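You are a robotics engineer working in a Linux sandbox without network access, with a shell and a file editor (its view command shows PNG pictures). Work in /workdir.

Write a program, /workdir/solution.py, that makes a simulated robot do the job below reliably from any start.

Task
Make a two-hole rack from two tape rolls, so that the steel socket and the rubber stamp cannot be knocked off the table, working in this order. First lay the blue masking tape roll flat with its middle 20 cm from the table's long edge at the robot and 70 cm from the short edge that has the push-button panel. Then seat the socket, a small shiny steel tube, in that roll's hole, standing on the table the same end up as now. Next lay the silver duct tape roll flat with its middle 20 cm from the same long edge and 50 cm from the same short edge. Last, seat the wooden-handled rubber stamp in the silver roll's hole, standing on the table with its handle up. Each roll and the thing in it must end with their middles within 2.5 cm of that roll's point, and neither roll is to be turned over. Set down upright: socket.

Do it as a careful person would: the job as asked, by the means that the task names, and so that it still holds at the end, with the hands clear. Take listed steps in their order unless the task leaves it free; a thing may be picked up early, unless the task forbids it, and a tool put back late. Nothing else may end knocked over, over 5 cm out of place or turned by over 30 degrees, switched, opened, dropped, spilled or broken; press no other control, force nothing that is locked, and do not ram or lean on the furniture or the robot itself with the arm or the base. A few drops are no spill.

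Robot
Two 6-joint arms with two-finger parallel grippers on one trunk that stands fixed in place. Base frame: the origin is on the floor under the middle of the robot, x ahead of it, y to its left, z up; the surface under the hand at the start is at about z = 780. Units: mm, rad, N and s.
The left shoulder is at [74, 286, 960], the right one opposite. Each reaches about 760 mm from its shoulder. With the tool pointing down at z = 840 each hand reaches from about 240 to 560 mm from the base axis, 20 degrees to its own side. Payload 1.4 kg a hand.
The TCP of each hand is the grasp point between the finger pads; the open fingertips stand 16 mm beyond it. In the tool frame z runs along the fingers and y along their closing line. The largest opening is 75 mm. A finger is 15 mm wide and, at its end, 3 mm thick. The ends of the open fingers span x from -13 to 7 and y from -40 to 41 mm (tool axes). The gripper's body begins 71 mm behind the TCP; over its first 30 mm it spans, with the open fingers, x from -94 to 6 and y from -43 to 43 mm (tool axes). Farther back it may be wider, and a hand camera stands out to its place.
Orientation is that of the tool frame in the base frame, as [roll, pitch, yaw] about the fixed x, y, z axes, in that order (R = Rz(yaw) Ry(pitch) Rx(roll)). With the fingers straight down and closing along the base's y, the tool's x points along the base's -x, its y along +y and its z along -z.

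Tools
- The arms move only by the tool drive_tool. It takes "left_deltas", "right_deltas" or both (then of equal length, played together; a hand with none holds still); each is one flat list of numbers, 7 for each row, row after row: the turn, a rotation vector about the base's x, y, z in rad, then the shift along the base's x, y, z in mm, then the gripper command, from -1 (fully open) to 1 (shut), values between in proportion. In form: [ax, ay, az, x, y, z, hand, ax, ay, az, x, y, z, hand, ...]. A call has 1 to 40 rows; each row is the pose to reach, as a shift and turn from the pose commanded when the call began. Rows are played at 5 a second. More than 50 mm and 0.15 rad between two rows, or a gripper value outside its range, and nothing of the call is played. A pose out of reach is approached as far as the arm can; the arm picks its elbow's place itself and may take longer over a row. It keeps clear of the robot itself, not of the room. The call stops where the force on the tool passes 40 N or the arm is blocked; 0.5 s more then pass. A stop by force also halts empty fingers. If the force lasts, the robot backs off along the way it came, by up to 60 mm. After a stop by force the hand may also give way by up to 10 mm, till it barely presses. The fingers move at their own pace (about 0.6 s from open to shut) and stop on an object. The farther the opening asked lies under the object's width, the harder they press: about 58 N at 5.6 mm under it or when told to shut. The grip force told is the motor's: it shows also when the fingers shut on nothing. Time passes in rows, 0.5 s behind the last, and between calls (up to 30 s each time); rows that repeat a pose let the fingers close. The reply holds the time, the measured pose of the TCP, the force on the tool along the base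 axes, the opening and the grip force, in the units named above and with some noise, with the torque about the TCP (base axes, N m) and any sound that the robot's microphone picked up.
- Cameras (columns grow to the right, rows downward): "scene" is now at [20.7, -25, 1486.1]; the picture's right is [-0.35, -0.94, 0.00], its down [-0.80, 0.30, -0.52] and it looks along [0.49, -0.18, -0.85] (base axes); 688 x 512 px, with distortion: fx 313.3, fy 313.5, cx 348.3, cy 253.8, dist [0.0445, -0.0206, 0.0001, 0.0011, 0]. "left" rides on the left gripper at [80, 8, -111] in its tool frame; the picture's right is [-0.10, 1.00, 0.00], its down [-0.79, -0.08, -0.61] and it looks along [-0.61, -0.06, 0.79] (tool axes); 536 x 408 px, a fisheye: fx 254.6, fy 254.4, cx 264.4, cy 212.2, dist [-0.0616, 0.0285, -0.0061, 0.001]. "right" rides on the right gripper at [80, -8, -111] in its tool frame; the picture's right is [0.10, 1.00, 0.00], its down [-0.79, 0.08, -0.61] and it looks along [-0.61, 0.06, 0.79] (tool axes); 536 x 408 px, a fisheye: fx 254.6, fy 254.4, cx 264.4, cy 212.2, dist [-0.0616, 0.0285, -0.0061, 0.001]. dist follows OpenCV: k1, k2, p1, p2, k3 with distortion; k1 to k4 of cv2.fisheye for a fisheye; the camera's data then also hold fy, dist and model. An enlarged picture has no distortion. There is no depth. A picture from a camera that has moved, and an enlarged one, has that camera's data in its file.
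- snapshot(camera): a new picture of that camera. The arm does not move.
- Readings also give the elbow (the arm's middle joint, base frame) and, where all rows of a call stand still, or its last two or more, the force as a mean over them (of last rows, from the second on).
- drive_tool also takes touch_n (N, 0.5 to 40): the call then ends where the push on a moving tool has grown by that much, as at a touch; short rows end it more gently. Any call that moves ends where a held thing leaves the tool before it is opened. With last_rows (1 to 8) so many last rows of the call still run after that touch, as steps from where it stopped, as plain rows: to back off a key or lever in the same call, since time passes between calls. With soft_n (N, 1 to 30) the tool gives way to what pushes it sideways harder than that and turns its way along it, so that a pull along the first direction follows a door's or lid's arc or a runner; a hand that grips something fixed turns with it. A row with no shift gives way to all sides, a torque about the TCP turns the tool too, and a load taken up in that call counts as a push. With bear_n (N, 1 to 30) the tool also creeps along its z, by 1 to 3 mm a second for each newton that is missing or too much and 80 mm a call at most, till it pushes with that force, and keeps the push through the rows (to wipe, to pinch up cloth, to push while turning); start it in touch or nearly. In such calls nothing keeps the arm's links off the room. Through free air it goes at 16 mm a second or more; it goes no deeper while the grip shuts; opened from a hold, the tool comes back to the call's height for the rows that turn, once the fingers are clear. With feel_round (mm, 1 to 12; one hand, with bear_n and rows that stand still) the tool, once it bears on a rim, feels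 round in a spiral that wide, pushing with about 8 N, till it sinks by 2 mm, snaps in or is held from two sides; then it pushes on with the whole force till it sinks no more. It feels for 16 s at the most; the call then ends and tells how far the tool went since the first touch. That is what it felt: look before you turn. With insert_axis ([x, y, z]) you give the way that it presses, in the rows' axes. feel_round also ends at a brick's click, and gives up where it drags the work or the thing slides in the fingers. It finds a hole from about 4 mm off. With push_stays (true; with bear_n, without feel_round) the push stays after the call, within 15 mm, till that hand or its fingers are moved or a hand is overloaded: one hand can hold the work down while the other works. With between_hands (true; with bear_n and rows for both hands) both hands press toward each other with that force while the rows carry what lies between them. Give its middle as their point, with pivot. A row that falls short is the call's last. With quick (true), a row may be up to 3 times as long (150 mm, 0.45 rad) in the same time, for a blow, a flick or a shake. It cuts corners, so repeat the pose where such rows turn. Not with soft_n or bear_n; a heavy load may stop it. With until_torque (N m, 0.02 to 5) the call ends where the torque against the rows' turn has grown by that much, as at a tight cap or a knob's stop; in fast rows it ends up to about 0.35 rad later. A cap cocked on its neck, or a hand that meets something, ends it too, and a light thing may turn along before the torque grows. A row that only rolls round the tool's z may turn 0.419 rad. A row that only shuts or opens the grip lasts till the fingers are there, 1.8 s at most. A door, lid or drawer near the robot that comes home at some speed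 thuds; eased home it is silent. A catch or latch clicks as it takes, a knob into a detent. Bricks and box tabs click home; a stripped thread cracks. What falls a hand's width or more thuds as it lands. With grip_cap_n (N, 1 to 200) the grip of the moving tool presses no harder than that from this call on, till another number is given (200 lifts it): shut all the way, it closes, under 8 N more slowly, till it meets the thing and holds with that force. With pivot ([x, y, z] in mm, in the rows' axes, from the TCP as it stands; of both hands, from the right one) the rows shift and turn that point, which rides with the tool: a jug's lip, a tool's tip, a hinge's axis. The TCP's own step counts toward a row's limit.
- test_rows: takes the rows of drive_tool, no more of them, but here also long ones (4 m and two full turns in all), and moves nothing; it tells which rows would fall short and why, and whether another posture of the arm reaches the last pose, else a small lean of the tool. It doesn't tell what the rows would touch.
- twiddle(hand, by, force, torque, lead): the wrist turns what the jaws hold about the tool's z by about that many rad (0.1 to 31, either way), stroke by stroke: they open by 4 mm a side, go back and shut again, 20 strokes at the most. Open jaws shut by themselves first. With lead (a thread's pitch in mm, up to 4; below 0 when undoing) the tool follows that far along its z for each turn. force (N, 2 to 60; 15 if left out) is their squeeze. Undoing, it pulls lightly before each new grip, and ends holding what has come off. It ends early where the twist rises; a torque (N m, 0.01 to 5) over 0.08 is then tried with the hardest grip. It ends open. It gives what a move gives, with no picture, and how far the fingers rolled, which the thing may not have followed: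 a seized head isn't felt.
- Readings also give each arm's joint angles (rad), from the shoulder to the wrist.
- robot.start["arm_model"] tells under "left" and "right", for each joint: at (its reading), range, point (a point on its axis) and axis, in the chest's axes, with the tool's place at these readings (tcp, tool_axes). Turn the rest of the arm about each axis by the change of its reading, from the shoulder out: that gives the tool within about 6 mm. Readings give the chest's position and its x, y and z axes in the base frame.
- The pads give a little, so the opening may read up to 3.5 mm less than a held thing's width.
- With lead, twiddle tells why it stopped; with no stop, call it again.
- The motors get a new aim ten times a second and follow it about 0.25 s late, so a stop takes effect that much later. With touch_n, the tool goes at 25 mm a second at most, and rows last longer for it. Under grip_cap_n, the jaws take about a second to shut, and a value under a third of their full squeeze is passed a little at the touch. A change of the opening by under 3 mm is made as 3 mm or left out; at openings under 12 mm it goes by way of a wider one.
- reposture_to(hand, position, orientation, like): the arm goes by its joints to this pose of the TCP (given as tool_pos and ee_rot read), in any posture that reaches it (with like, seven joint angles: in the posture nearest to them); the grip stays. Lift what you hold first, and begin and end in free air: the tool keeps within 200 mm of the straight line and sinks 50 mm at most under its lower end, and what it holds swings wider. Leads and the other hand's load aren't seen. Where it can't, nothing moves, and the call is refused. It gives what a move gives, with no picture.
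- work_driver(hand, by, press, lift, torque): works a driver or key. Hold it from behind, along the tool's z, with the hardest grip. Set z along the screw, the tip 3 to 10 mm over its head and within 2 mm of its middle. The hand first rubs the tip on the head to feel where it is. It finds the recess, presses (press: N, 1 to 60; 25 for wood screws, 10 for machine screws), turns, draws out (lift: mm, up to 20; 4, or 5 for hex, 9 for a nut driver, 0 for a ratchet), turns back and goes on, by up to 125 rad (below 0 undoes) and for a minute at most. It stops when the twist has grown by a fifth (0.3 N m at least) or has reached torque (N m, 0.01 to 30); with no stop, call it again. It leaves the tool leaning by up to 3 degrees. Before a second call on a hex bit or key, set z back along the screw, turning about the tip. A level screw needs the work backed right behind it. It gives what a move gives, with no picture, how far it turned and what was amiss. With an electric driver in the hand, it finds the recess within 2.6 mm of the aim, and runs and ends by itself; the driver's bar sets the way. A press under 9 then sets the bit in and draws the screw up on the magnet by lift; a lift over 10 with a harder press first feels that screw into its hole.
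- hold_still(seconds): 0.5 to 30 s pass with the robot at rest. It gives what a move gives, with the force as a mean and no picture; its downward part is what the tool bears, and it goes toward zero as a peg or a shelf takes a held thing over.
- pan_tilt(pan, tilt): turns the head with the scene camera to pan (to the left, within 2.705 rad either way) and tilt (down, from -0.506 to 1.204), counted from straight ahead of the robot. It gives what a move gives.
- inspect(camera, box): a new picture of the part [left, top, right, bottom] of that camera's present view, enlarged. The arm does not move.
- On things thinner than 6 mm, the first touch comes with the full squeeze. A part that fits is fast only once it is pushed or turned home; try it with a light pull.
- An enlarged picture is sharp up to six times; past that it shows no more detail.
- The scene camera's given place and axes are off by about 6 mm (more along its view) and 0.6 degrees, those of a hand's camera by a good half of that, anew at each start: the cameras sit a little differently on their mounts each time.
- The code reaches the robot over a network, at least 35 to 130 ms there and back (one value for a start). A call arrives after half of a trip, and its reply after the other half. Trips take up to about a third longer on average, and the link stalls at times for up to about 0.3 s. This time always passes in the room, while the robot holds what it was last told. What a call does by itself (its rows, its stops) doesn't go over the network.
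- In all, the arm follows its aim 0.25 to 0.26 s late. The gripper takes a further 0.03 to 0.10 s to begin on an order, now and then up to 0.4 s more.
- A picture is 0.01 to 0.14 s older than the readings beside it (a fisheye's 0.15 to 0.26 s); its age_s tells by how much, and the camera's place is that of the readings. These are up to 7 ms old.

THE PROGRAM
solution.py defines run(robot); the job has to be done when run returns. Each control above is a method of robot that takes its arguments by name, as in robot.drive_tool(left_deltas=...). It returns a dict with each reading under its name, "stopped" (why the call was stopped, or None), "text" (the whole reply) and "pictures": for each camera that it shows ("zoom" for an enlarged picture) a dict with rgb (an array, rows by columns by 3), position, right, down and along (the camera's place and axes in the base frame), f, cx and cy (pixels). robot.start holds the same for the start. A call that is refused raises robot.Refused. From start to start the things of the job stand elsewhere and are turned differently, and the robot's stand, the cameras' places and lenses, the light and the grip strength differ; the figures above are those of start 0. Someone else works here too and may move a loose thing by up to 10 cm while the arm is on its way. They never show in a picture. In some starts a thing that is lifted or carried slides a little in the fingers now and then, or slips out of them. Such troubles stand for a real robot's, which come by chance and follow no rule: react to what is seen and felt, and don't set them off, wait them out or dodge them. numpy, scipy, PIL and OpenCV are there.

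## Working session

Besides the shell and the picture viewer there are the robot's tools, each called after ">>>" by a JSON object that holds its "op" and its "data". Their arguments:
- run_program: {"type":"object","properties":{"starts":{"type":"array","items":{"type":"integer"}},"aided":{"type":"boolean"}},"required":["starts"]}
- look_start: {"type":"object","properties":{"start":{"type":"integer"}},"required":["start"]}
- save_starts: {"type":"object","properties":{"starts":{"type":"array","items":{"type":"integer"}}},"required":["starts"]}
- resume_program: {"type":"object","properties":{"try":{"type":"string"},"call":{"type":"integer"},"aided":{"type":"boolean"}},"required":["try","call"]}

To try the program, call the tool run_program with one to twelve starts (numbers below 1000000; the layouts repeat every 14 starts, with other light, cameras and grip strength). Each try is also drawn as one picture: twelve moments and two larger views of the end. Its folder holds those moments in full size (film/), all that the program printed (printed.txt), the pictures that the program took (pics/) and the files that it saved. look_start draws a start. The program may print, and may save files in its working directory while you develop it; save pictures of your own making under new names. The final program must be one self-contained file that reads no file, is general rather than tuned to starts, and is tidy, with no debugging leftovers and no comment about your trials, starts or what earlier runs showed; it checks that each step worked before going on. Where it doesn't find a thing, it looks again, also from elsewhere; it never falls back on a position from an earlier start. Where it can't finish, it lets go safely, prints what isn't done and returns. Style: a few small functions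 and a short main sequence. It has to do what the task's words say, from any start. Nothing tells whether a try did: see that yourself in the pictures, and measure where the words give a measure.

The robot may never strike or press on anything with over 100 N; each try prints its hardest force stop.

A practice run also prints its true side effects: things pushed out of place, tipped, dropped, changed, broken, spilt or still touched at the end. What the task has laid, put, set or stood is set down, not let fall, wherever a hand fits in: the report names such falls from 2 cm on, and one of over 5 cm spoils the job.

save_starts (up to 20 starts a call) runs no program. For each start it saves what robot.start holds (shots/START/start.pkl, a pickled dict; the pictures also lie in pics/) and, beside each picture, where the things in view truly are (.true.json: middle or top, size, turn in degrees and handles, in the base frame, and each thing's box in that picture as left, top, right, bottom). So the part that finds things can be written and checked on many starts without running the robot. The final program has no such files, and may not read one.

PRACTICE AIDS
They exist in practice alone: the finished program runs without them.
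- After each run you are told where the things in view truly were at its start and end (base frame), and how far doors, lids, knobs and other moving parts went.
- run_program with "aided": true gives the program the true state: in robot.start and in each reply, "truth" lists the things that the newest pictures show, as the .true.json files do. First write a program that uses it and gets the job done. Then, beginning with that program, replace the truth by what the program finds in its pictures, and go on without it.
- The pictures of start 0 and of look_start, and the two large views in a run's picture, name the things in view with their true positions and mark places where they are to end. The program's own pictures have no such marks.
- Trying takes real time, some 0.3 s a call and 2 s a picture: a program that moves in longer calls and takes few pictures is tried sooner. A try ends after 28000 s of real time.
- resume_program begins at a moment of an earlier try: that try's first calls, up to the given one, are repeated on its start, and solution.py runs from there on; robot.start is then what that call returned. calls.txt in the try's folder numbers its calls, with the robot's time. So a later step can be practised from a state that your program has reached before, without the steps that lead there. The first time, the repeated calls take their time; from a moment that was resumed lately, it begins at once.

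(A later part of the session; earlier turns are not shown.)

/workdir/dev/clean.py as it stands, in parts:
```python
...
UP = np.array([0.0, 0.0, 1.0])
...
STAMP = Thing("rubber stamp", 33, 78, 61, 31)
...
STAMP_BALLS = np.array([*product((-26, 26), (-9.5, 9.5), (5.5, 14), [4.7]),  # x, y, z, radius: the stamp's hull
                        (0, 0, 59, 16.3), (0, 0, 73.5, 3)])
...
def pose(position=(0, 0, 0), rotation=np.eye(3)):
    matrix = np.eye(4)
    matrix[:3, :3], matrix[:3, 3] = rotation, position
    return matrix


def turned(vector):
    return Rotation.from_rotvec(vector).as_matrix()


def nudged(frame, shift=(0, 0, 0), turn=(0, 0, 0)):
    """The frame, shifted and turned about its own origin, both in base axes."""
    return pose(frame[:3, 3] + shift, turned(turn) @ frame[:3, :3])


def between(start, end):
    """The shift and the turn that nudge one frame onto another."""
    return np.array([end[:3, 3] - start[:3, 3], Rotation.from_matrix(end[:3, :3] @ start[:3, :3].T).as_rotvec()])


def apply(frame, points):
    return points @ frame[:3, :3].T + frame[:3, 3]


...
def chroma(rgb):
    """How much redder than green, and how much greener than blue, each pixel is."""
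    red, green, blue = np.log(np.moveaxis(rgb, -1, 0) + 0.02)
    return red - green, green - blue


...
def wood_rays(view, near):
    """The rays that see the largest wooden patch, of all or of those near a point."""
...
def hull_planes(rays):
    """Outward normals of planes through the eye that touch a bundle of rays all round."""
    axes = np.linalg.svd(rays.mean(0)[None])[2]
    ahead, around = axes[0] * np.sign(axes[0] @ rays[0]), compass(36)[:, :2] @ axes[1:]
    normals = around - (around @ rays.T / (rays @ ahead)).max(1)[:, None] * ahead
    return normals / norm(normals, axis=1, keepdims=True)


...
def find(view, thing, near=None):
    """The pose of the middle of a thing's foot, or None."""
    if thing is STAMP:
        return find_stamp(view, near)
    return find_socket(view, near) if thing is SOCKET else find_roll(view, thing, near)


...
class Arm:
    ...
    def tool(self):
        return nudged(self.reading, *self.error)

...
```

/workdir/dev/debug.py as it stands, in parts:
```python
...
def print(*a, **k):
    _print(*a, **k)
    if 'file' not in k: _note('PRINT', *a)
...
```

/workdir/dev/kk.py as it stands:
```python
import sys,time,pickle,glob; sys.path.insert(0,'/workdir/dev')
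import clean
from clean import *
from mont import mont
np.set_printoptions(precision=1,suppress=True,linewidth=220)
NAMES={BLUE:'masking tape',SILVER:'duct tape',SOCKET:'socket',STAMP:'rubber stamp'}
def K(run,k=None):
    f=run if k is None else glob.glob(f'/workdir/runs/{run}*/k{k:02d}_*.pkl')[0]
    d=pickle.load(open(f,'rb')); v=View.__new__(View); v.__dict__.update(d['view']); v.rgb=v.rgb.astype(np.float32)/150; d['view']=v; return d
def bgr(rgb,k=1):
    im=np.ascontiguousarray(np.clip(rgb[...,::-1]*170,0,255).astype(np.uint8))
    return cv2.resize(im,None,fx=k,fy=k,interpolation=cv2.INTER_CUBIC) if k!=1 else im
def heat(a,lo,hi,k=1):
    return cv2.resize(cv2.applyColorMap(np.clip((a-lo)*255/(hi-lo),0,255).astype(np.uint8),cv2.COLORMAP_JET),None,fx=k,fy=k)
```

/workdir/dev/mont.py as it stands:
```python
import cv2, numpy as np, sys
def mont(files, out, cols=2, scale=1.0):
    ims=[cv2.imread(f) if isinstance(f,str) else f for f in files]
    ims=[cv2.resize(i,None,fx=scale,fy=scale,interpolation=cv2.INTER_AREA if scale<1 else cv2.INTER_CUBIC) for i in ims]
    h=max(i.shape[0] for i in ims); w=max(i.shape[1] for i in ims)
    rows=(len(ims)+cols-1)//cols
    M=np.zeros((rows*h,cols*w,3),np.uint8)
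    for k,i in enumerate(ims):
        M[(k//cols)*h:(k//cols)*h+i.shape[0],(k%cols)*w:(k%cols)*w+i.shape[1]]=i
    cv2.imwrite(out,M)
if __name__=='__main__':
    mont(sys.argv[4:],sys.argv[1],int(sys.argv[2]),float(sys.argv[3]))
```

View /workdir/start0/pics/000_scene.png

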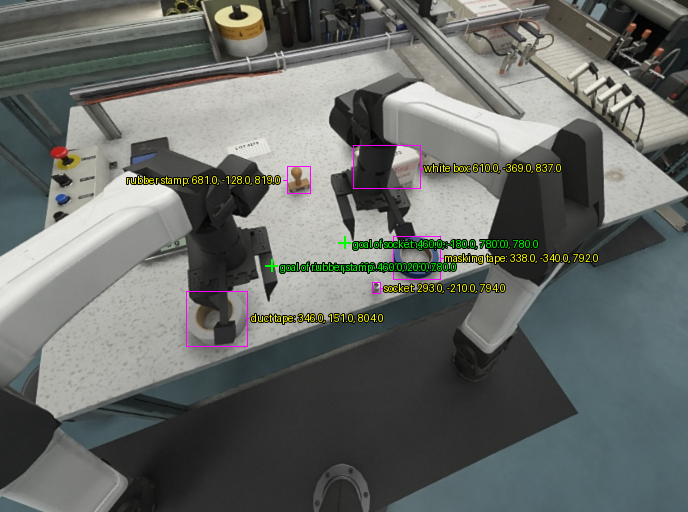

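```bash
cd /workdir && ls runs/008_start2 | head -60; cat runs/008_start2/notes.txt | cut -c1-230 | head -150; cat dev/t9.py; cat dev/t13.py; nproc
```

```text
calls.txt
film
film.png
k01_survey.pkl
k02_look.pkl
k03_look.pkl
k04_look.pkl
k05_look.pkl
k06_survey.pkl
k07_look.pkl
k08_look.pkl
k09_look.pkl
k10_look.pkl
k11_survey.pkl
k12_look.pkl
k13_look.pkl
k14_look.pkl
k15_look.pkl
k16_survey.pkl
k17_look.pkl
k18_look.pkl
k19_look.pkl
k20_look.pkl
k21_survey.pkl
k22_look.pkl
k23_survey.pkl
notes.txt
pics
printed.txt
solution.py
[1 t=1]   grip 75 74.9 0.0 [314.2 109.5 985.6] tilt 0.7 head -0
[2 t=4]   follow left 1 [330.4 280.2 999. ] tilt 5.3 head -4 off [ 0.4  0.2 -1. ] [ 0.1  0.5 -0.1] F [2.1, -0.6, 0.6] w 74.9
[4 t=5]   follow left 1 [ 389.7  280.7 1000.1] tilt 6.1 head -4 off [-0.3  0.7  0.1] [ 0.1 -0.3 -0.2] F [-6.2, -1.0, -3.0] w 74.9
[5 t=5] tips [ 1.   5.6 -4.7]
[6 t=10]   follow left 2 [ 150.   592.1 1019.1] tilt 11.4 head 73 off [ 0.   2.1 -0.9] [-0.   0.1  0.1] F [0.2, 0.9, -0.2] w 74.9
[7 t=11]   grip 75 74.9 0.1 [ 316.2 -108.9  984.8] tilt 0.5 head 0
[8 t=14]   follow right 1 [ 329.8 -280.8  998.7] tilt 5.4 head 4 off [-0.2 -0.8 -1.3] [-0.6  0.4 -0.2] F [2.8, 1.1, 0.3] w 74.9
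[10 t=15]   follow right 1 [ 389.3 -279.2 1000. ] tilt 6.2 head 4 off [-0.7  0.8  0. ] [ 0.3 -0.4  0.4] F [-4.7, 0.4, -2.4] w 74.9
[11 t=15] tips [-3.8 -1.4  4.5]
[12 t=20]   follow right 2 [ 150.3 -590.4 1021.1] tilt 11.4 head -73 off [ 0.3 -0.4  1.1] [ 0.2 -0.4 -0.1] F [-0.1, 3.5, -2.8] w 74.9
[20 t=21] SURVEY k01 7.5s points [array([ 458.8, -131.4]), array([460.3,  68.6])] eye [  31.5    7.8 1505. ]
[20 t=21]     blue masking tape roll [ 358.7 -101.   780. ] tilt 0.0 head -0 true [361.0, -100.0, 792.0] tilt 0 yaw 110.0 z [780.0, 805.0]
[20 t=21]     silver duct tape roll [353.1 146.5 780. ] tilt 0.0 head -0 true [353.0, 147.0, 804.0] tilt 0 yaw 64.0 z [780.0, 828.0]
[20 t=21]     socket [325.4  14.  780. ] tilt 0.0 head -0 true [326.0, 15.0, 794.0] tilt 0 yaw -157.0 z [780.0, 808.0]
[20 t=21]     rubber stamp [609.1 -10.5 780. ] tilt 0.0 head 90 true [612.0, -8.0, 819.0] tilt 0 yaw -90.0 z [780.0, 858.0]
[20 t=21] PLAN blue masking tape roll right [ 384.7 -140.1  799. ] tilt 25.0 head 34 -> [ 477.  -174.7  799. ] tilt 25.0 head 23 2.5s
[21 t=33]   grip 48 47.9 0.0 [ 150.3 -590.6 1021.4] tilt 11.4 head -73
[22 t=41]   follow right 2 [ 365.4 -151.4  887.1] tilt 25.2 head 34 off [-0.3  1.4  0.8] [ 0.2 -0.1  0.2] F [0.1, -0.4, 1.3] w 47.9
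[23 t=41] look k02 right [ 362.6 -153.2  889.4] tilt 26.5 head 37 error [-2.8 -1.8  2.3] [-1.  -2.1  3.2] w 47.9 2.0s
[23 t=41]   find blue masking tape roll [ 358.4 -101.2  780. ] tilt 0.0 head -0 near [ 358.7 -101.   780. ] true [361.0, -100.0, 792.0] tilt 0 yaw 110.0 z [780.0, 805.0] 0.1s
[24 t=44]   follow right 1 [ 375.3 -147.2  833.4] tilt 24.3 head 34 off [-1.3 -1.6 -1.9] [-0.5  0.5 -0.1] F [-2.0, -0.1, 0.5] w 47.9
[25 t=45]   follow right 1 [ 376.9 -145.6  833.8] tilt 25.0 head 33 off [ 0.3  0.  -1.5] [ 0.1  0.  -0.3] F [3.3, 1.1, -1.6] w 47.9
[26 t=45] look k03 right [ 376.3 -145.   833.8] tilt 25.0 head 34 error [-3.4 -1.2  2.3] [-1.  -2.1  3.5] w 47.9 2.0s
[26 t=45]   find blue masking tape roll [ 358.5 -101.   780. ] tilt 0.0 head -0 near [ 358.7 -101.   780. ] true [361.0, -100.0, 792.0] tilt 0 yaw 110.0 z [780.0, 805.0] 0.0s
[27 t=48]   follow right 1 [ 384.8 -139.1  801.3] tilt 25.3 head 34 off [0.3 1.  2.3] [ 0.2 -0.2  0.2] F [-0.8, -0.7, 1.8] w 47.9
[28 t=50]   follow right 1 [ 384.6 -141.4  798.6] tilt 24.9 head 34 off [ 0.1 -1.3 -0.4] [-0.2 -0.  -0. ] F [-0.7, 0.0, 0.9] w 47.9
[29 t=51]   grip 0 17.5 49.9 [ 385.6 -142.1  798.7] tilt 25.1 head 33
[29 t=51] TAKEN blue masking tape roll [ 7.8 49.4 16.6] [-42.4  -0.8 -90.6]
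[30 t=52]   follow right 1 [ 383.7 -143.7  829.1] tilt 24.3 head 33 off [-1.9 -1.6 -4.6] [-0.3  0.7 -0. ] F [0.6, 0.9, -3.3] w 17.5
[31 t=53]   follow right 1 [ 384.2 -141.7  833.3] tilt 24.8 head 33 off [-1.4  0.4 -0.4] [-0.2  0.2  0.1] F [0.5, -0.5, -2.8] w 17.5
[32 t=54]   follow right 4 [ 478.7 -175.9  836.4] tilt 25.6 head 23 off [0.7 0.8 2.7] [ 0.2 -0.5  0. ] F [-3.5, -0.8, 0.0] w 17.5
[33 t=54] look k04 right [ 477.8 -175.9  836.5] tilt 25.1 head 23 error [-4.3 -1.2  2.4] [-1.3 -1.7  3.4] w 17.5 1.9s
[34 t=58]   follow right 1 [ 476.8 -176.1  808.6] tilt 24.8 head 23 off [-1.2  0.6 -0.1] [-0.1  0.3  0. ] F [-0.8, -0.1, 0.9] w 17.5
[35 t=58] look k05 right [ 476.7 -176.3  809. ] tilt 25.0 head 23 error [-4.4 -1.4  2.8] [-1.3 -1.9  3.4] w 17.5 1.9s
[36 t=60]   follow right 1 [ 477.8 -178.   806.7] tilt 24.9 head 23 off [-0.2 -1.2 -2. ] [-0.1  0.1  0.3] F [-4.5, -0.7, -0.7] w 17.5
[37 t=62]   follow right 1 [ 479.3 -176.4  809.6] tilt 25.2 head 23 off [1.3 0.4 0.9] [ 0.1 -0.1 -0.1] F [7.0, 3.0, -3.4] w 17.5
[38 t=62]   follow right 1 [ 477.9 -176.2  804.6] tilt 25.4 head 23 off [-0.1  0.6  0. ] [-0.  -0.4  0.2] F [0.8, 0.2, 0.1] w 17.5
[39 t=63]   follow right 1 [ 476.8 -177.7  799.3] tilt 24.8 head 23 off [-1.2 -0.9 -0.3] [ 0.2  0.4 -0.3] F [-6.1, -0.3, 0.5] w 17.5
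[40 t=64]   follow right 1 [ 479.1 -175.4  798.7] tilt 25.3 head 23 off [1.1 1.4 4.4] [-0.1 -0.3  0.2] F [-2.7, -0.5, 2.5] w 17.5
[41 t=65]   follow right 1 [ 479.8 -177.2  798.6] tilt 25.3 head 23 off [ 1.8 -0.4  4.9] [-0.  -0.3 -0.1] F [-1.6, 0.0, 5.0] w 17.5
[41 t=65] LOWERED -0.11049244942284986
[42 t=66]   grip 35.5 35.3 0.1 [ 482.7 -178.7  798.2] tilt 25.9 head 23
[43 t=69]   follow right 3 [ 433.8 -194.9  979.4] tilt 25.7 head 23 off [-1.4  2.6 -7.2] [0.3 0.3 0.1] F [-1.1, 1.5, -3.0] w 35.3
[44 t=75]   follow right 2 [ 148.1 -589.4 1022.6] tilt 11.5 head -73 off [-1.9  0.6  2.6] [-0.1  0.2 -0.4] F [-0.9, 4.7, -3.8] w 35.3
[52 t=76] SURVEY k06 6.5s points [array([ 458.8, -131.3]), array([460.4,  68.6])] eye [  31.5    7.8 1505. ]
[52 t=76]     blue masking tape roll [ 466.7 -133.4  780. ] tilt 0.0 head -0 true [470.0, -132.0, 792.0] tilt 0 yaw 95.0 z [780.0, 805.0]
[52 t=76]     silver duct tape roll [353.1 146.5 780. ] tilt 0.0 head -0 true [353.0, 147.0, 804.0] tilt 0 yaw 64.0 z [780.0, 828.0]
[52 t=76]     socket [325.5  14.1 780. ] tilt 0.0 head -0 true [326.0, 15.0, 794.0] tilt 0 yaw -157.0 z [780.0, 808.0]
[52 t=76]     rubber stamp [609.2 -10.5 780. ] tilt 0.0 head 90 true [612.0, -8.0, 819.0] tilt 0 yaw -90.0 z [780.0, 858.0]
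[52 t=76] PLAN socket right [325.5  14.1 800. ] tilt 25.0 head 50 -> [ 466.7 -133.4  800. ] tilt 25.0 head 22 1.2s
[53 t=85]   grip 48 48.5 0.1 [ 148.4 -589.9 1022.4] tilt 11.4 head -73
[54 t=93]   follow right 2 [310.   -1.5 888.5] tilt 25.2 head 50 off [-0.8  1.8  1.2] [0.3 0.  0.4] F [-1.0, -0.8, 1.9] w 48.5
[55 t=93] look k07 right [308.4  -1.7 889.9] tilt 26.3 head 53 error [-1.6 -0.2  1.4] [-0.5 -2.4  3.3] w 48.5 1.6s
[55 t=93]   find socket [324.2  13.9 780. ] tilt 0.0 head -0 near [325.5  14.1 780. ] true [326.0, 15.0, 794.0] tilt 0 yaw -157.0 z [780.0, 808.0] 0.0s
[56 t=96]   follow right 1 [319.2   5.6 836.1] tilt 24.8 head 50 off [ 1.1 -1.1 -0.3] [-0.3 -0.  -0. ] F [0.5, 1.1, 1.1] w 48.5
[57 t=96] look k08 right [319.1   5.4 836. ] tilt 24.8 head 50 error [-1.7 -0.4  1.3] [-0.6 -2.4  3.5] w 48.5 1.9s
[57 t=96]   find socket [324.4  14.  780. ] tilt 0.0 head -0 near [325.5  14.1 780. ] true [326.0, 15.0, 794.0] tilt 0 yaw -157.0 z [780.0, 808.0] 0.0s
[58 t=99]   follow right 1 [324.6  12.8 800.3] tilt 25.2 head 50 off [ 0.2 -1.3  0.3] [ 0.1 -0.1  0.1] F [-0.1, -0.9, 1.0] w 48.5
[59 t=101]   grip 0 18.2 49.9 [324.3  13.  798.8] tilt 25.0 head 50
[59 t=101] TAKEN socket [ 7.1  0.5 17.4] [-42.2   0.5 -90.7]
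[60 t=102]   follow right 1 [323.5  12.5 846.1] tilt 24.7 head 50 off [-0.8 -0.5 -2.7] [-0.3  0.2  0.1] F [-1.9, -1.9, -3.6] w 18.2
[61 t=103]   follow right 1 [324.6  12.4 849.3] tilt 24.8 head 49 off [ 0.3 -0.6  0.5] [-0.1  0.2 -0.3] F [-0.5, 0.1, -2.9] w 18.2
[62 t=106]   follow right 9 [ 467.1 -132.8  850.4] tilt 25.4 head 22 off [1.  1.4 1.6] [ 0.  -0.5  0.2] F [3.4, 1.8, 0.6] w 18.2
[63 t=106] look k09 right [ 464.1 -133.7  851.2] tilt 24.5 head 22 error [-4.7 -1.3  2.1] [-1.3 -1.7  3.5] w 18.2 1.9s
[64 t=109]   follow right 1 [ 464.5 -133.6  835.4] tilt 24.8 head 22 off [-1.7  0.7  1.6] [0.1 0.3 0.1] F [0.0, 0.2, 2.4] w 18.2
[65 t=110]   follow right 1 [ 466.1 -135.3  833. ] tilt 24.9 head 22 off [-0.1 -1.  -0.8] [-0.2 -0.1 -0.1] F [-0.7, 0.5, 0.6] w 18.2
[66 t=110] look k10 right [ 466.7 -135.1  833.5] tilt 25.1 head 22 error [-4.1 -1.1  2.6] [-1.2 -1.9  3.4] w 18.2 2.2s
[67 t=113]   follow right 1 [ 466.7 -134.6  810.2] tilt 25.0 head 22 off [ 0.5 -0.3  1.4] [ 0.3  0.1 -0.3] F [0.0, 1.1, 1.6] w 18.2
[68 t=114]   follow right 1 [ 466.2 -134.   804.7] tilt 25.0 head 23 off [ 0.   0.3 -0.5] [-0.3 -0.2  0.4] F [0.1, -1.0, 1.6] w 18.2
[69 t=115]   follow right 1 [ 466.  -134.8  799.8] tilt 25.0 head 22 off [-0.2 -0.5  0.1] [ 0.  0. -0.] F [-1.1, 0.5, 1.4] w 18.2
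[70 t=116]   follow right 1 [ 467.8 -134.   798. ] tilt 25.4 head 22 off [1.6 0.3 3.2] [ 0.2 -0.3 -0.1] F [-1.2, 0.0, 3.6] w 18.2
[71 t=117]   follow right 1 [ 467.8 -133.8  797.7] tilt 25.4 head 22 off [1.6 0.5 4.7] [ 0.2 -0.4  0.1] F [0.4, -0.5, 5.3] w 18.2
[72 t=118]   follow right 1 [ 468.  -134.2  797.4] tilt 25.5 head 22 off [1.8 0.1 4.7] [ 0.2 -0.5 -0.1] F [-2.8, -1.3, 7.0] w 18.2
[72 t=118] LOWERED -1.4260829781665052
[73 t=119]   grip 36.2 36.3 0.1 [ 468.5 -133.4  797.4] tilt 25.6 head 22
[74 t=122]   follow right 3 [ 417.  -155.4  971.6] tilt 24.3 head 22 off [ -5.   -2.2 -14.5] [-0.6  1.2 -0.1] F [0.3, -0.3, -1.2] w 36.3
[75 t=127]   follow right 2 [ 149.2 -588.3 1021.7] tilt 11.7 head -72 off [-0.8  1.7  1.7] [-0.3  0.1  0.3] F [-0.9, 3.6, -2.5] w 36.3
[83 t=128] SURVEY k11 5.4s points [array([ 458.8, -131.4]), array([460.4,  68.6])] eye [  31.5    7.8 1505. ]
[83 t=128]     blue masking tape roll [ 466.7 -133.4  780. ] tilt 0.0 head -0 true [470.0, -132.0, 792.0] tilt 0 yaw 95.0 z [780.0, 805.0]
[83 t=128]     silver duct tape roll [353.1 146.5 780. ] tilt 0.0 head -0 true [353.0, 147.0, 804.0] tilt 0 yaw 64.0 z [780.0, 828.0]
[83 t=128]     socket [ 469.9 -134.6  780. ] tilt 0.0 head -0 true [473.0, -133.0, 794.0] tilt 0 yaw 176.0 z [780.0, 808.0]
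[83 t=128]     rubber stamp [609.2 -10.5 780. ] tilt 0.0 head 90 true [612.0, -8.0, 819.0] tilt 0 yaw -90.0 z [780.0, 858.0]
[83 t=128] PLAN silver duct tape roll left [330.9 104.2 814. ] tilt 25.0 head -28 -> [436.5  27.3 814. ] tilt 25.0 head -30 2.0s
[84 t=137]   grip 49.5 50.2 0.0 [ 149.6  590.5 1019.1] tilt 11.3 head 73
[85 t=145]   follow left 2 [311.6 113.7 904.1] tilt 25.3 head -28 off [ 0.9 -1.1  2.8] [-0.3 -0.2 -0. ] F [-0.4, -1.5, 2.2] w 50.2
[86 t=145] look k12 left [314.1 120.1 901.7] tilt 23.3 head -31 error [ 2.5  6.4 -2.4] [ 3.8  0.3 -2.9] w 50.2 1.6s
[86 t=145]   find silver duct tape roll [353.  146.7 780. ] tilt 0.0 head -0 near [353.1 146.5 780. ] true [353.0, 147.0, 804.0] tilt 0 yaw 64.0 z [780.0, 828.0] 0.0s
[87 t=148]   follow left 1 [321.7 109.2 849. ] tilt 24.8 head -28 off [-0.7  0.4 -1.4] [0.2 0.1 0.1] F [-3.9, 1.7, 0.5] w 50.2
[88 t=148] look k13 left [322.2 109.2 848.5] tilt 25.0 head -28 error [ 3.   6.4 -2.9] [ 3.8  0.1 -3. ] w 50.2 1.7s
[88 t=148]   find silver duct tape roll [353.1 146.7 780. ] tilt 0.0 head -0 near [353.1 146.5 780. ] true [353.0, 147.0, 804.0] tilt 0 yaw 64.0 z [780.0, 828.0] 0.0s
[89 t=151]   follow left 1 [331.5 104.6 815. ] tilt 25.2 head -27 off [0.6 0.2 1. ] [ 0.  -0.2  0.2] F [-0.4, -1.5, 2.3] w 50.2
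[90 t=153]   grip 0 20.8 50.1 [331.1 104.2 814.3] tilt 25.3 head -27
[90 t=153] TAKEN silver duct tape roll [14.7 48.  30.7] [-42.7  -0.5 -90.4]
[91 t=154]   follow left 1 [323.9 108.4 841.8] tilt 23.3 head -28 off [-7.2  4.2 -7.5] [ 0.8  1.8 -0.2] F [-0.8, 0.0, -5.4] w 20.8
[92 t=155]   follow left 1 [329.5 103.5 848.1] tilt 24.9 head -27 off [-1.6 -0.7 -1.2] [0.2 0.3 0.2] F [1.0, 0.6, -3.8] w 20.8
[93 t=156]   follow left 1 [330.3 104.7 848.5] tilt 24.9 head -28 off [-0.8  0.5 -0.8] [ 0.1  0.4 -0.2] F [1.4, -1.9, -3.7] w 20.8
[94 t=158]   follow left 6 [439.2  26.2 849.6] tilt 26.3 head -30 off [ 2.7 -0.9  0.3] [-0.6 -0.8  0.2] F [-4.6, 4.4, -2.3] w 20.8
[95 t=158] look k14 left [436.9  24.  847.5] tilt 25.9 head -30 error [ 0.7  4.2 -5. ] [ 3.9  0.4 -2.9] w 20.8 1.9s
[96 t=161]   follow left 1 [436.3  25.8 826.1] tilt 24.9 head -30 off [-0.3 -1.4  1.8] [ 0.4  0.3 -0. ] F [-0.1, 0.0, -0.1] w 20.8
[97 t=162]   follow left 1 [434.5  28.8 820.1] tilt 24.8 head -30 off [-2.1  1.6 -4.2] [0.2 0.4 0.1] F [2.2, -3.7, -3.2] w 20.8
[98 t=163]   follow left 1 [435.9  28.4 822.3] tilt 25.0 head -30 off [-0.7  1.2 -2. ] [0.1 0.2 0. ] F [-0.3, 0.1, -4.8] w 20.8
[99 t=164]   follow left 1 [438.9  26.2 825.9] tilt 25.5 head -30 off [ 2.3 -1.   1.6] [-0.2 -0.2 -0.1] F [-0.6, -0.3, -4.3] w 20.8
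[100 t=164] look k15 left [438.5  26.4 825.1] tilt 25.5 head -30 error [ 0.3  4.4 -5.8] [ 3.9  0.5 -2.9] w 20.8 2.1s
[101 t=167]   follow left 1 [435.9  25.5 825. ] tilt 25.4 head -30 off [-0.6 -1.7  0.7] [-0.1 -0.1  0.1] F [3.1, -2.2, -5.0] w 20.8
[102 t=168]   follow left 1 [437.8  26.7 823.6] tilt 25.6 head -30 off [ 1.3 -0.5  3.6] [-0.2 -0.2 -0.3] F [0.0, -0.5, 0.4] w 20.8
[103 t=169]   follow left 1 [435.2  27.5 818.8] tilt 25.4 head -30 off [-1.3  0.3  0.2] [-0.  -0.1 -0. ] F [1.0, 0.1, 0.0] w 20.8
[104 t=170]   follow left 1 [435.5  29.2 812.3] tilt 24.8 head -30 off [-1.   2.  -1.5] [0.2 0.4 0.3] F [-5.9, 3.3, -1.1] w 20.8
[105 t=171]   follow left 1 [437.6  24.8 812.4] tilt 25.9 head -30 off [ 1.1 -2.4  5.1] [-0.4 -0.5 -0.2] F [-2.0, 0.7, 1.2] w 20.8
[106 t=172]   follow left 1 [438.5  26.3 812.1] tilt 25.8 head -30 off [ 2.  -0.9  4.7] [-0.3 -0.4  0. ] F [-4.0, 2.5, 2.6] w 20.8
[106 t=172] LOWERED -2.2070789494533756
[107 t=173]   grip 38.8 38.9 0.0 [438.9  26.4 812.1] tilt 25.9 head -30
[108 t=176]   follow left 3 [399.4  49.8 997.4] tilt 26.9 head -30 off [ 4.5 -2.6 -3.2] [-0.5 -0.9 -0.3] F [0.9, 0.3, -1.4] w 38.9
[109 t=183]   follow left 2 [ 151.   594.  1022.9] tilt 11.8 head 73 off [1.  4.  2.9] [ 0.5  0.4 -0.1] F [0.2, -1.6, 0.0] w 38.9
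[117 t=184] SURVEY k16 5.2s points [array([ 459.6, -129.5]), array([461.1,  70.4])] eye [  31.5    7.8 1507.4]
[117 t=184]     blue masking tape roll [ 468.2 -133.9  780. ] tilt 0.0 head -0 true [470.0, -132.0, 792.0] tilt 0 yaw 95.0 z [780.0, 805.0]
[117 t=184]     silver duct tape roll [466.6  64.5 780. ] tilt 0.0 head -0 true [466.0, 66.0, 804.0] tilt 0 yaw 58.0 z [780.0, 828.0]
[117 t=184]     socket [ 471.4 -135.   780. ] tilt 0.0 head -0 true [473.0, -133.0, 794.0] tilt 0 yaw 176.0 z [780.0, 808.0]
[117 t=184]     rubber stamp [611.  -10.6 780. ] tilt 0.0 head 90 true [612.0, -8.0, 819.0] tilt 0 yaw -90.0 z [780.0, 858.0]
[117 t=184] PLAN rubber stamp right [611.  -10.6 841. ] tilt 45.0 head 28 -> [466.6  64.5 841. ] tilt 45.0 head 42 1.5s
[118 t=192]   grip 61 61.4 0.1 [ 149.1 -589.5 1022.5] tilt 11.8 head -72
[120 t=202]   follow right 2 [578.8 -26.  919.4] tilt 44.8 head 28 off [1.6 2.3 1.8] [-0.   0.2  0.3] F [-4.0, -2.9, 0.6] w 61.4
[121 t=202] look k17 right [577.1 -30.2 921.9] tilt 45.7 head 30 error [-1.7 -4.2  2.5] [-2.2 -2.2  2.4] w 61.4 1.6s
[121 t=202]   find rubber stamp [611.3 -10.4 780. ] tilt 0.0 head 87 near [611.  -10.6 780. ] true [612.0, -8.0, 819.0] tilt 0 yaw -90.0 z [780.0, 858.0] 0.1s
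[122 t=206]   follow right 1 [594.5 -16.9 868.9] tilt 44.4 head 28 off [-2.7  0.9 -4. ] [-0.1  0.6  0.2] F [-6.0, -2.6, 0.4] w 61.4
[123 t=206]   follow right 1 [599.6 -19.9 872.2] tilt 45.3 head 27 off [ 2.4 -2.1 -0.7] [ 0.1 -0.2 -0.4] F [1.2, 0.6, -1.5] w 61.4
[124 t=208]   follow right 1 [598.  -16.6 874.8] tilt 45.6 head 28 off [0.8 1.2 1.9] [ 0.3 -0.5  0.2] F [5.8, 2.7, -0.9] w 61.4
[125 t=208]   follow right 1 [595.7 -18.6 872.2] tilt 44.5 head 28 off [-1.5 -0.8 -0.7] [-0.3  0.4  0.1] F [-0.8, 0.2, 1.0] w 61.4
[126 t=208] look k18 right [595.4 -18.7 871.4] tilt 44.6 head 28 error [-2.  -4.3  1.7] [-2.2 -2.3  2.5] w 61.4 1.6s
[126 t=208]   find rubber stamp [611.3 -10.6 780. ] tilt 0.0 head 88 near [611.  -10.6 780. ] true [612.0, -8.0, 819.0] tilt 0 yaw -90.0 z [780.0, 858.0] 0.1s
[127 t=211]   follow right 1 [609.4 -11.6 838.8] tilt 44.3 head 27 off [-1.9 -1.  -2.2] [-0.4  0.6 -0.3] F [-7.0, -3.8, 1.0] w 61.4
[128 t=212]   follow right 1 [613.1  -9.2 842.5] tilt 45.5 head 28 off [1.8 1.4 1.5] [ 0.1 -0.5  0.5] F [2.9, 2.0, -1.0] w 61.4
[129 t=213]   follow right 1 [611.5  -9.9 839.9] tilt 45.1 head 28 off [ 0.2  0.7 -1.1] [ 0.3  0.  -0.1] F [5.6, 3.2, -1.6] w 61.4
[130 t=215]   grip 0 29.4 49.6 [611.8 -10.7 839.9] tilt 45.2 head 27
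[130 t=215] TAKEN rubber stamp [42.7  0.1 42. ] [-70.9   0.5 -70.5]
[131 t=216]   follow right 1 [609.8 -11.7 906. ] tilt 44.5 head 27 off [-2.  -1.  -3.9] [-0.4  0.6 -0.1] F [-0.6, -0.3, -2.6] w 29.4
[132 t=217]   follow right 1 [610.8 -10.2 909.1] tilt 45.0 head 27 off [-1.   0.5 -0.8] [ 0.   0.1 -0. ] F [-1.9, -1.9, -2.2] w 29.4
[133 t=220]   follow right 7 [467.8  63.2 911.5] tilt 45.2 head 42 off [ 0.7 -1.3  1.6] [0.1 0.  0.1] F [4.4, 3.4, -0.2] w 29.4
[134 t=220] look k19 right [469.7  64.4 910.2] tilt 45.8 head 42 error [-0.1 -3.1  0.4] [-1.9 -2.7  2.4] w 29.4 1.8s
[134 t=220]   fit 0.95 [468.   63.8 852.6] tilt 13.4 head 101 guess [469.6  64.8 850.3] tilt 0.6 head 103 true [469.0, 66.0, 890.0] tilt 1 yaw -75.0 z [851.0, 930.0]
[135 t=223]   follow right 1 [478.8  75.2 896.5] tilt 33.1 head 42 off [ 1.9 -0.   2.8] [ 0.2 -0.6  0. ] F [-9.6, -8.8, -2.4] w 29.4
[136 t=224]   follow right 1 [476.7  75.9 894.6] tilt 32.6 head 42 off [-0.2  0.7  0.9] [ 0.1 -0.  -0.1] F [-2.1, -4.0, -0.4] w 29.4
[137 t=224] look k20 right [478.2  75.8 894.8] tilt 32.7 head 42 error [ 1.4 -3.2  0.6] [-1.3 -2.3  2.9] w 29.4 2.1s
[138 t=228]   follow right 1 [475.5  74.2 845.2] tilt 32.2 head 42 off [-1.3 -1.  -0.5] [-0.1  0.3 -0.1] F [3.6, 4.0, 1.1] w 29.4
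[139 t=229]   follow right 1 [477.1  75.2 843.1] tilt 32.6 head 42 off [0.3 0.  2.9] [-0.  -0.1  0.2] F [0.7, -0.3, 2.9] w 29.4
[140 t=230]   follow right 1 [477.1  75.3 842.7] tilt 32.6 head 42 off [0.3 0.1 4.6] [ 0.1 -0.1 -0.2] F [-2.0, -2.9, 3.2] w 29.4
[141 t=231]   follow right 1 [478.6  77.1 842.3] tilt 33.2 head 42 off [1.8 1.9 4.6] [ 0.5 -0.5  0.2] F [-4.7, -4.2, 4.2] w 29.4
[141 t=231] LOWERED 6.647959042229559
[142 t=232]   grip 47.4 47.5 0.1 [478.2  76.7 839.3] tilt 33.2 head 42
[143 t=234]   follow right 3 [ 430.4   35.4 1011.7] tilt 33.0 head 43 off [ 1.3 -0.2 -8.7] [-0.1  0.1  0.4] F [0.3, -1.1, -1.2] w 47.5
[144 t=242]   follow right 2 [ 148.7 -590.4 1021.7] tilt 11.7 head -73 off [-1.3 -0.4  1.7] [-0.3 -0.1 -0.4] F [-0.1, 3.9, -2.6] w 47.5
from kk import *
D=pickle.load(open('dev/maps.pkl','rb'))
S=[(s,View(pic),T['socket']) for s,(T,pic) in sorted(D.items())]
for f in sorted(glob.glob('runs/00[78]*/k01*')): d=K(f); S.append((f[5:15],d['view'],d['truth']['socket']))
for s,top,T in S:
    rgb=top.sample(search_grid(None,28,0))
    grey = cv2.GaussianBlur(np.log(rgb.mean(2) + 0.1), (0, 0), 0.7)
    dx, dy = np.gradient(grey); slope = dx + 1j * dy
    t=np.array(T['centre'][:2]).astype(int)-(200,-560); out=[]
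    dark=ring_mean(grey,12,18)-ring_mean(grey,-1,5.5)
    busy=ndimage.uniform_filter(np.abs(speckles(rgb)),9)
    clutter = (np.hypot(*chroma(cv2.GaussianBlur(rgb, (0, 0), 2))) > 0.05) | (rgb.mean(2) < 0.55)
    c2=clutter|(busy<0.45*np.median(busy[~clutter]))
    for c,cl,dk,k in ((.04,clutter,.4,2),(.04,c2,.2,2),(.04,c2,1e-3,2),(.03,c2,.25,2),(.04,c2,.25,1.5)):
        rim=ring_mean(slope ** 2 / (np.abs(slope) ** 2 + c ** 2), 6, 10, spin=2)
        sc = rim*np.clip(1-k*ring_mean(cl,14,40),0,1)*np.clip(dark/dk,0,1)
        v=sc[t[0]-20:t[0]+20,t[1]-20:t[1]+20].max(); sc[t[0]-25:t[0]+25,t[1]-25:t[1]+25]=0
        r,c=np.unravel_index(sc.argmax(),sc.shape); out.append(f'{v:.2f}/{sc.max():.2f}@{r+200},{c-560}')
    print(s,*out,'%.2f'%dark[t[0]-20:t[0]+20,t[1]-20:t[1]+20].max())
import sys,time,pickle; sys.path.insert(0,'dev')
from clean import *
from mont import mont
np.set_printoptions(precision=1,suppress=True,linewidth=220)
ims=[]
for s,v,near,T in pickle.load(open('dev/stampviews.pkl','rb')):
    v.rgb=v.rgb.astype(np.float32); t=time.time()
    p=find_stamp(v,near if v.fisheye else None); t=time.time()-t
    if not v.fisheye: ref=p
    rays=wood_rays(v,near+40*UP); sh,p,m=fit_stamp(v,rays,p,np.array([1,1,0,0,0,1])); sh6,p6,m6=fit_stamp(v,rays,p,np.ones(6))
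    print(s,bool(v.fisheye),p[:2,3]-ref[:2,3],'yaw %.0f'%(np.degrees(np.arctan2(p[1,0],p[0,0]))%180),'%.2f %.2f'%(sh,sh6),'6d',p6[:3,3]-p[:3,3],np.degrees(between(p,p6)[1]),'bias %.1f'%np.median(m),'%.1fs'%t)
    u,w=v.project(near+35*UP).astype(int); w=max(w,75); K=3
    im=np.clip(v.rgb[w-75:w+75,u-65:u+65,::-1]*170,0,255).astype(np.uint8); im=cv2.resize(im,None,fx=K,fy=K)
    px=v.project(v.pose[:3,3]+rays*100); to=lambda q:((q-(u-65,w-75)+.5)*K).astype(int)
    cv2.polylines(im,[cv2.convexHull(to(px))],True,(0,255,0),1)
    d=np.random.randn(400,3); d/=norm(d,axis=1,keepdims=True)
    pts=np.vstack([apply(p,b[:3]+b[3]*d) for b in STAMP_BALLS]); cv2.polylines(im,[cv2.convexHull(to(v.project(pts)))],True,(0,0,255),1)
    ims.append(im)
mont(ims[:15],'dev/m1.png',5,.85)
2
```

```bash
cd /workdir && cat dev/mont.py; cat > dev/t16.py <<'E'
from kk import *
ims=[]
for run,k in (('008_start2',18),('008_start2',19),('008_start2',20),('008_start5',33),('008_start5',34),('008_start5',35)):
    d=K(run,k); v=d['view']
    im=bgr(np.sqrt(np.clip(v.rgb,0,None))*1.2,2)[150:700,250:820]
    warm, yellow = chroma(cv2.GaussianBlur(v.rgb, (0, 0), 1.2))
    wood = ndimage.binary_opening((warm - yellow / 2 > 0.045) & (warm > 0.12) & (yellow > 0.1), np.ones((3, 3)))
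    w=cv2.resize(wood.astype(np.uint8),None,fx=2,fy=2,interpolation=0)[150:700,250:820]
    cs,_=cv2.findContours(np.ascontiguousarray(w),cv2.RETR_LIST,cv2.CHAIN_APPROX_NONE); im=np.ascontiguousarray(im); cv2.drawContours(im,cs,-1,(0,255,0),1)
    ims.append(im)
mont(ims,'dev/m1.png',3,1)
E
python3 dev/t16.py
```

```text
import cv2, numpy as np, sys
def mont(files, out, cols=2, scale=1.0):
    ims=[cv2.imread(f) if isinstance(f,str) else f for f in files]
    ims=[cv2.resize(i,None,fx=scale,fy=scale,interpolation=cv2.INTER_AREA if scale<1 else cv2.INTER_CUBIC) for i in ims]
    h=max(i.shape[0] for i in ims); w=max(i.shape[1] for i in ims)
    rows=(len(ims)+cols-1)//cols
    M=np.zeros((rows*h,cols*w,3),np.uint8)
    for k,i in enumerate(ims):
        M[(k//cols)*h:(k//cols)*h+i.shape[0],(k%cols)*w:(k%cols)*w+i.shape[1]]=i
    cv2.imwrite(out,M)
if __name__=='__main__':
    mont(sys.argv[4:],sys.argv[1],int(sys.argv[2]),float(sys.argv[3]))
```

View /workdir/dev/m1.png

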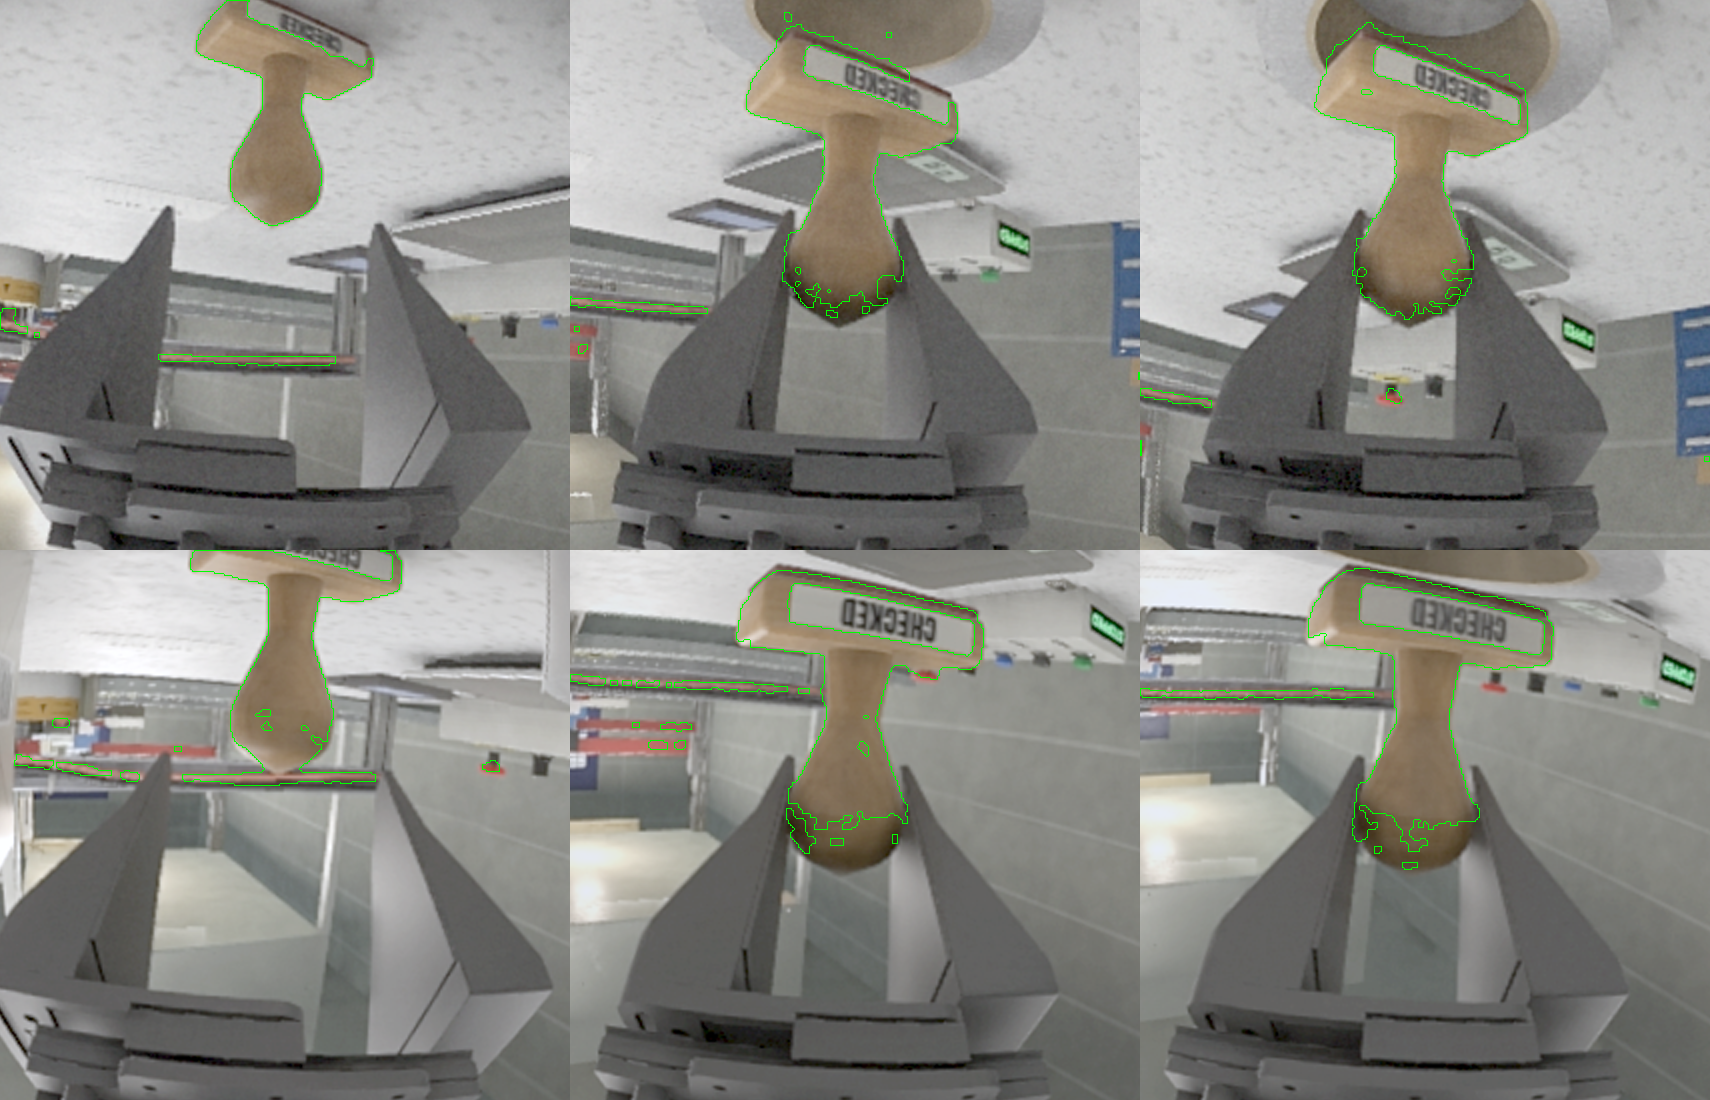

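```bash
cd /workdir && cat > dev/t17.py <<'E'
from kk import *
import re
def fit2(view, rays, guess, give, drop):
    normals = hull_planes(rays)
    normals = normals[normals @ guess[:3,2] < drop]
    knob = pose(61*UP)
    placed = lambda c: nudged(guess @ knob, c[:3]*give[:3], c[3:]*give[3:]/40) @ inv(knob)
    misses = lambda change: (normals @ (apply(placed(change), STAMP_BALLS[:, :3]) - view.pose[:3, 3]).T + STAMP_BALLS[:, 3]).max(1)
    change = np.zeros(6)
    for scale in (5, 0.8):
        change = least_squares(lambda c: np.r_[misses(c), 0.03 * c], change, loss="cauchy", f_scale=scale).x
    return np.mean(1 / (1 + (misses(change) / 1.5) ** 2)), placed(change)
for run,k0,ks in (('008_start2',18,(19,20)),('008_start5',33,(34,35))):
    d0=K(run,k0); T0=d0['truth']['rubber stamp']; place=find(d0['view'],STAMP,np.r_[T0['centre'][:2],780.])
    off=place[:2,3]-T0['centre'][:2]
    for k in ks:
        d=K(run,k); v=d['view']; T=d['truth']['rubber stamp']; tool=d['tool']
        if k==ks[0]:
            head=lambda m: np.arctan2(-m[0,1],m[1,1])
            g=pose(tool[:3,3]-60*UP, turned((head(tool)-head(d0['tool']))*UP)@place[:3,:3]); held=inv(tool)@g
        g=tool@held
        print(run,k,'true',T['centre'][:2]+off,T['foot_top_z'],T['tilt'],'guess',g[:3,3])
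        rays=wood_rays(v,apply(g,40*UP))
        for give,drop in ((1,1.1),(.1,1.1),(.1,.5),(.1,.2),(.05,.2),(.2,.2)):
            s,p=fit2(v,rays,g,np.r_[give,give,give,1,1,1],drop)
            print('   ',give,drop,'%.2f'%s,p[:3,3],apply(p,39*UP),np.degrees(between(g,p)[1]),apply(p,61*UP)-apply(g,61*UP))
E
python3 dev/t17.py; grep -n "stamp\|LOWERED" runs/008_start5/notes.txt | cut -c1-220 | tail -30
```

```text
008_start2 19 true [468.3  63.4] [851.0, 930.0] 1 guess [469.7  64.4 850.2]
    1 1.1 0.91 [469.8  65.3 853.2] [462.4  57.  890.6] [ 12.1 -11.5   3.4] [-11.5 -12.1   0.5]
    0.1 1.1 0.91 [469.8  65.2 852.8] [463.1  57.7 890.5] [ 10.9 -10.2   2.9] [-10.3 -10.9   0.5]
    0.1 0.5 0.96 [468.8  64.3 852.2] [464.6  59.1 890.6] [ 7.7 -6.3  1.1] [-7.5 -8.2  1.1]
    0.1 0.2 0.96 [469.1  65.8 850.6] [469.1  60.2 889.2] [ 8.3 -0.2  3.4] [-0.5 -7.4 -0.2]
    0.05 0.2 0.96 [468.9  65.6 850.6] [469.3  60.2 889.2] [8.  0.3 3.2] [-0.1 -7.2 -0.2]
    0.2 0.2 0.96 [469.4  65.8 850.8] [468.3  59.9 889.3] [ 8.7 -1.8  3.4] [-1.9 -7.8 -0.1]
008_start2 20 true [474.3  71.4] [831.0, 920.0] 12 guess [468.9  65.8 836.4]
    1 1.1 0.89 [465.3  62.9 838.4] [470.7  68.4 876.6] [ 1.6 -0.9  0.4] [-4.6 -4.4  2.4]
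    0.1 1.1 0.89 [464.7  62.4 838.4] [471.1  68.9 876.4] [-0.1  0.5 -0.8] [-3.6 -3.4  1.9]
    0.1 0.5 0.90 [465.   62.6 837.8] [471.3  69.5 875.6] [-0.8  0.2 -0.9] [-3.6 -2.5  1.2]
    0.1 0.2 0.93 [466.   63.5 835.8] [472.4  70.7 873.6] [-1.1  0.5 -0.6] [-2.3 -1.2 -0.9]
    0.05 0.2 0.93 [465.8  63.6 835.6] [473.4  70.8 873.1] [-1.2  2.4 -0.7] [-0.6 -1.1 -1.5]
    0.2 0.2 0.95 [466.   63.2 836.5] [470.6  70.4 874.6] [-1.1 -2.4 -0.7] [-5.2 -1.5  0.2]
008_start5 34 true [571.8  17.4] [923.0, 1002.0] 1 guess [572.4  18.  922.6]
    1 1.1 0.70 [575.1  22.4 919.5] [584.5  24.8 957.3] [-3.9 13.9 -2.7] [17.4  8.2 -5. ]
    0.1 1.1 0.63 [573.   20.3 920.7] [578.6  22.9 959.2] [-4.5  8.  -8.7] [ 9.3  6.3 -2.7]
    0.1 0.5 0.93 [572.8  17.2 923.6] [572.8  17.9 962.5] [-1.   0.1  2.5] [0.4 0.3 0.9]
    0.1 0.2 0.98 [573.   17.3 923.7] [571.9  17.9 962.7] [-1.  -1.6  1.8] [-1.2  0.2  1.1]
    0.05 0.2 0.97 [573.   17.4 923.6] [572.5  18.  962.6] [-0.9 -0.8  2.2] [-0.3  0.3  0.9]
    0.2 0.2 0.99 [572.8  17.  924.1] [570.5  17.6 963. ] [-0.9 -3.4  1.2] [-3.3 -0.1  1.4]
008_start5 35 true [567.8  14.4] [838.0, 920.0] 7 guess [573.   15.3 839.7]
    1 1.1 0.77 [573.2  15.3 839.5] [575.2  14.7 878.4] [-1.4  8.9  8.6] [10.   1.2  0.1]
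    0.1 1.1 0.77 [573.1  15.2 839.5] [575.   14.6 878.4] [-1.3  8.8  8.5] [9.7 1.1 0.1]
    0.1 0.5 0.93 [573.2  14.8 841. ] [569.1  13.1 879.7] [-0.1  0.   4.7] [ 0.5 -1.   1.2]
    0.1 0.2 0.97 [573.7  15.  840.7] [568.2  14.  879.3] [-0.7 -2.   1.1] [-1.3  0.4  0.7]
    0.05 0.2 0.97 [573.8  15.1 840.5] [568.8  14.1 879.2] [-0.7 -1.2  1.6] [-0.4  0.4  0.7]
    0.2 0.2 0.98 [573.6  14.9 840.9] [567.   13.8 879.4] [-0.6 -3.6  0.4] [-3.1  0.2  0.7]
15:[20 t=21]     rubber stamp [697.  -33.8 780. ] tilt 0.0 head 91 true [697.0, -33.0, 819.0] tilt 0 yaw -90.0 z [780.0, 858.0]
41:[41 t=67] LOWERED -1.2860993212121912
49:[52 t=78]     rubber stamp [697.9 -33.9 780. ] tilt 0.0 head 95 true [697.0, -33.0, 819.0] tilt 0 yaw -90.0 z [780.0, 858.0]
76:[74 t=124] LOWERED -1.7429705747081243
84:[85 t=135]     rubber stamp [697.  -33.9 780. ] tilt 0.0 head 90 true [697.0, -33.0, 819.0] tilt 0 yaw -90.0 z [780.0, 858.0]
112:[108 t=180] LOWERED 0.3427854067520002
120:[119 t=193]     rubber stamp [698.4 -34.  780. ] tilt 0.0 head 90 true [697.0, -33.0, 819.0] tilt 0 yaw -90.0 z [780.0, 858.0]
151:[146 t=246] LOWERED 0.11978428402233021
159:[157 t=259]     rubber stamp [698.3 -33.9 780. ] tilt 0.0 head 90 true [697.0, -33.0, 819.0] tilt 0 yaw -90.0 z [780.0, 858.0]
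189:[183 t=313] LOWERED -0.35755959935011106
197:[194 t=325]     rubber stamp [698.5 -33.9 780. ] tilt 0.0 head 90 true [697.0, -33.0, 819.0] tilt 0 yaw -90.0 z [780.0, 858.0]
224:[217 t=383] LOWERED -0.21606341552706
232:[228 t=396]     rubber stamp [698.6 -33.9 780. ] tilt 0.0 head 90 true [697.0, -33.0, 819.0] tilt 0 yaw -90.0 z [780.0, 858.0]
233:[228 t=396] PLAN rubber stamp right [698.6 -33.9 841. ] tilt 64.0 head 23 -> [572.5  15.7 841. ] tilt 64.0 head 32 2.2s
237:[232 t=417]   find rubber stamp [698.3 -33.6 780. ] tilt 0.0 head 89 near [698.6 -33.9 780. ] true [697.0, -33.0, 819.0] tilt 0 yaw -90.0 z [780.0, 858.0] 0.1s
240:[234 t=420]   find rubber stamp [697.8 -33.6 780. ] tilt 0.0 head 90 near [698.6 -33.9 780. ] true [697.0, -33.0, 819.0] tilt 0 yaw -90.0 z [780.0, 858.0] 0.1s
244:[237 t=425] TAKEN rubber stamp [54.3 -1.3 26.5] [-89.9   0.3 -43.9]
259:[250 t=443] LOWERED 0.08911822915342782
```

```bash
cd /workdir && cat > dev/t18.py <<'E'
from kk import *
ims=[]
for run,k in (('008_start2',5),('008_start2',15),('008_start2',10),('008_start5',5),('008_start5',15),('008_start5',10)):
    d=K(run,k); v=d['view']
    im=bgr(np.sqrt(np.clip(v.rgb,0,None))*1.2,1)
    ims.append(im)
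mont(ims,'dev/m1.png',3,1)
E
python3 dev/t18.py
```

```text
(no output)
```

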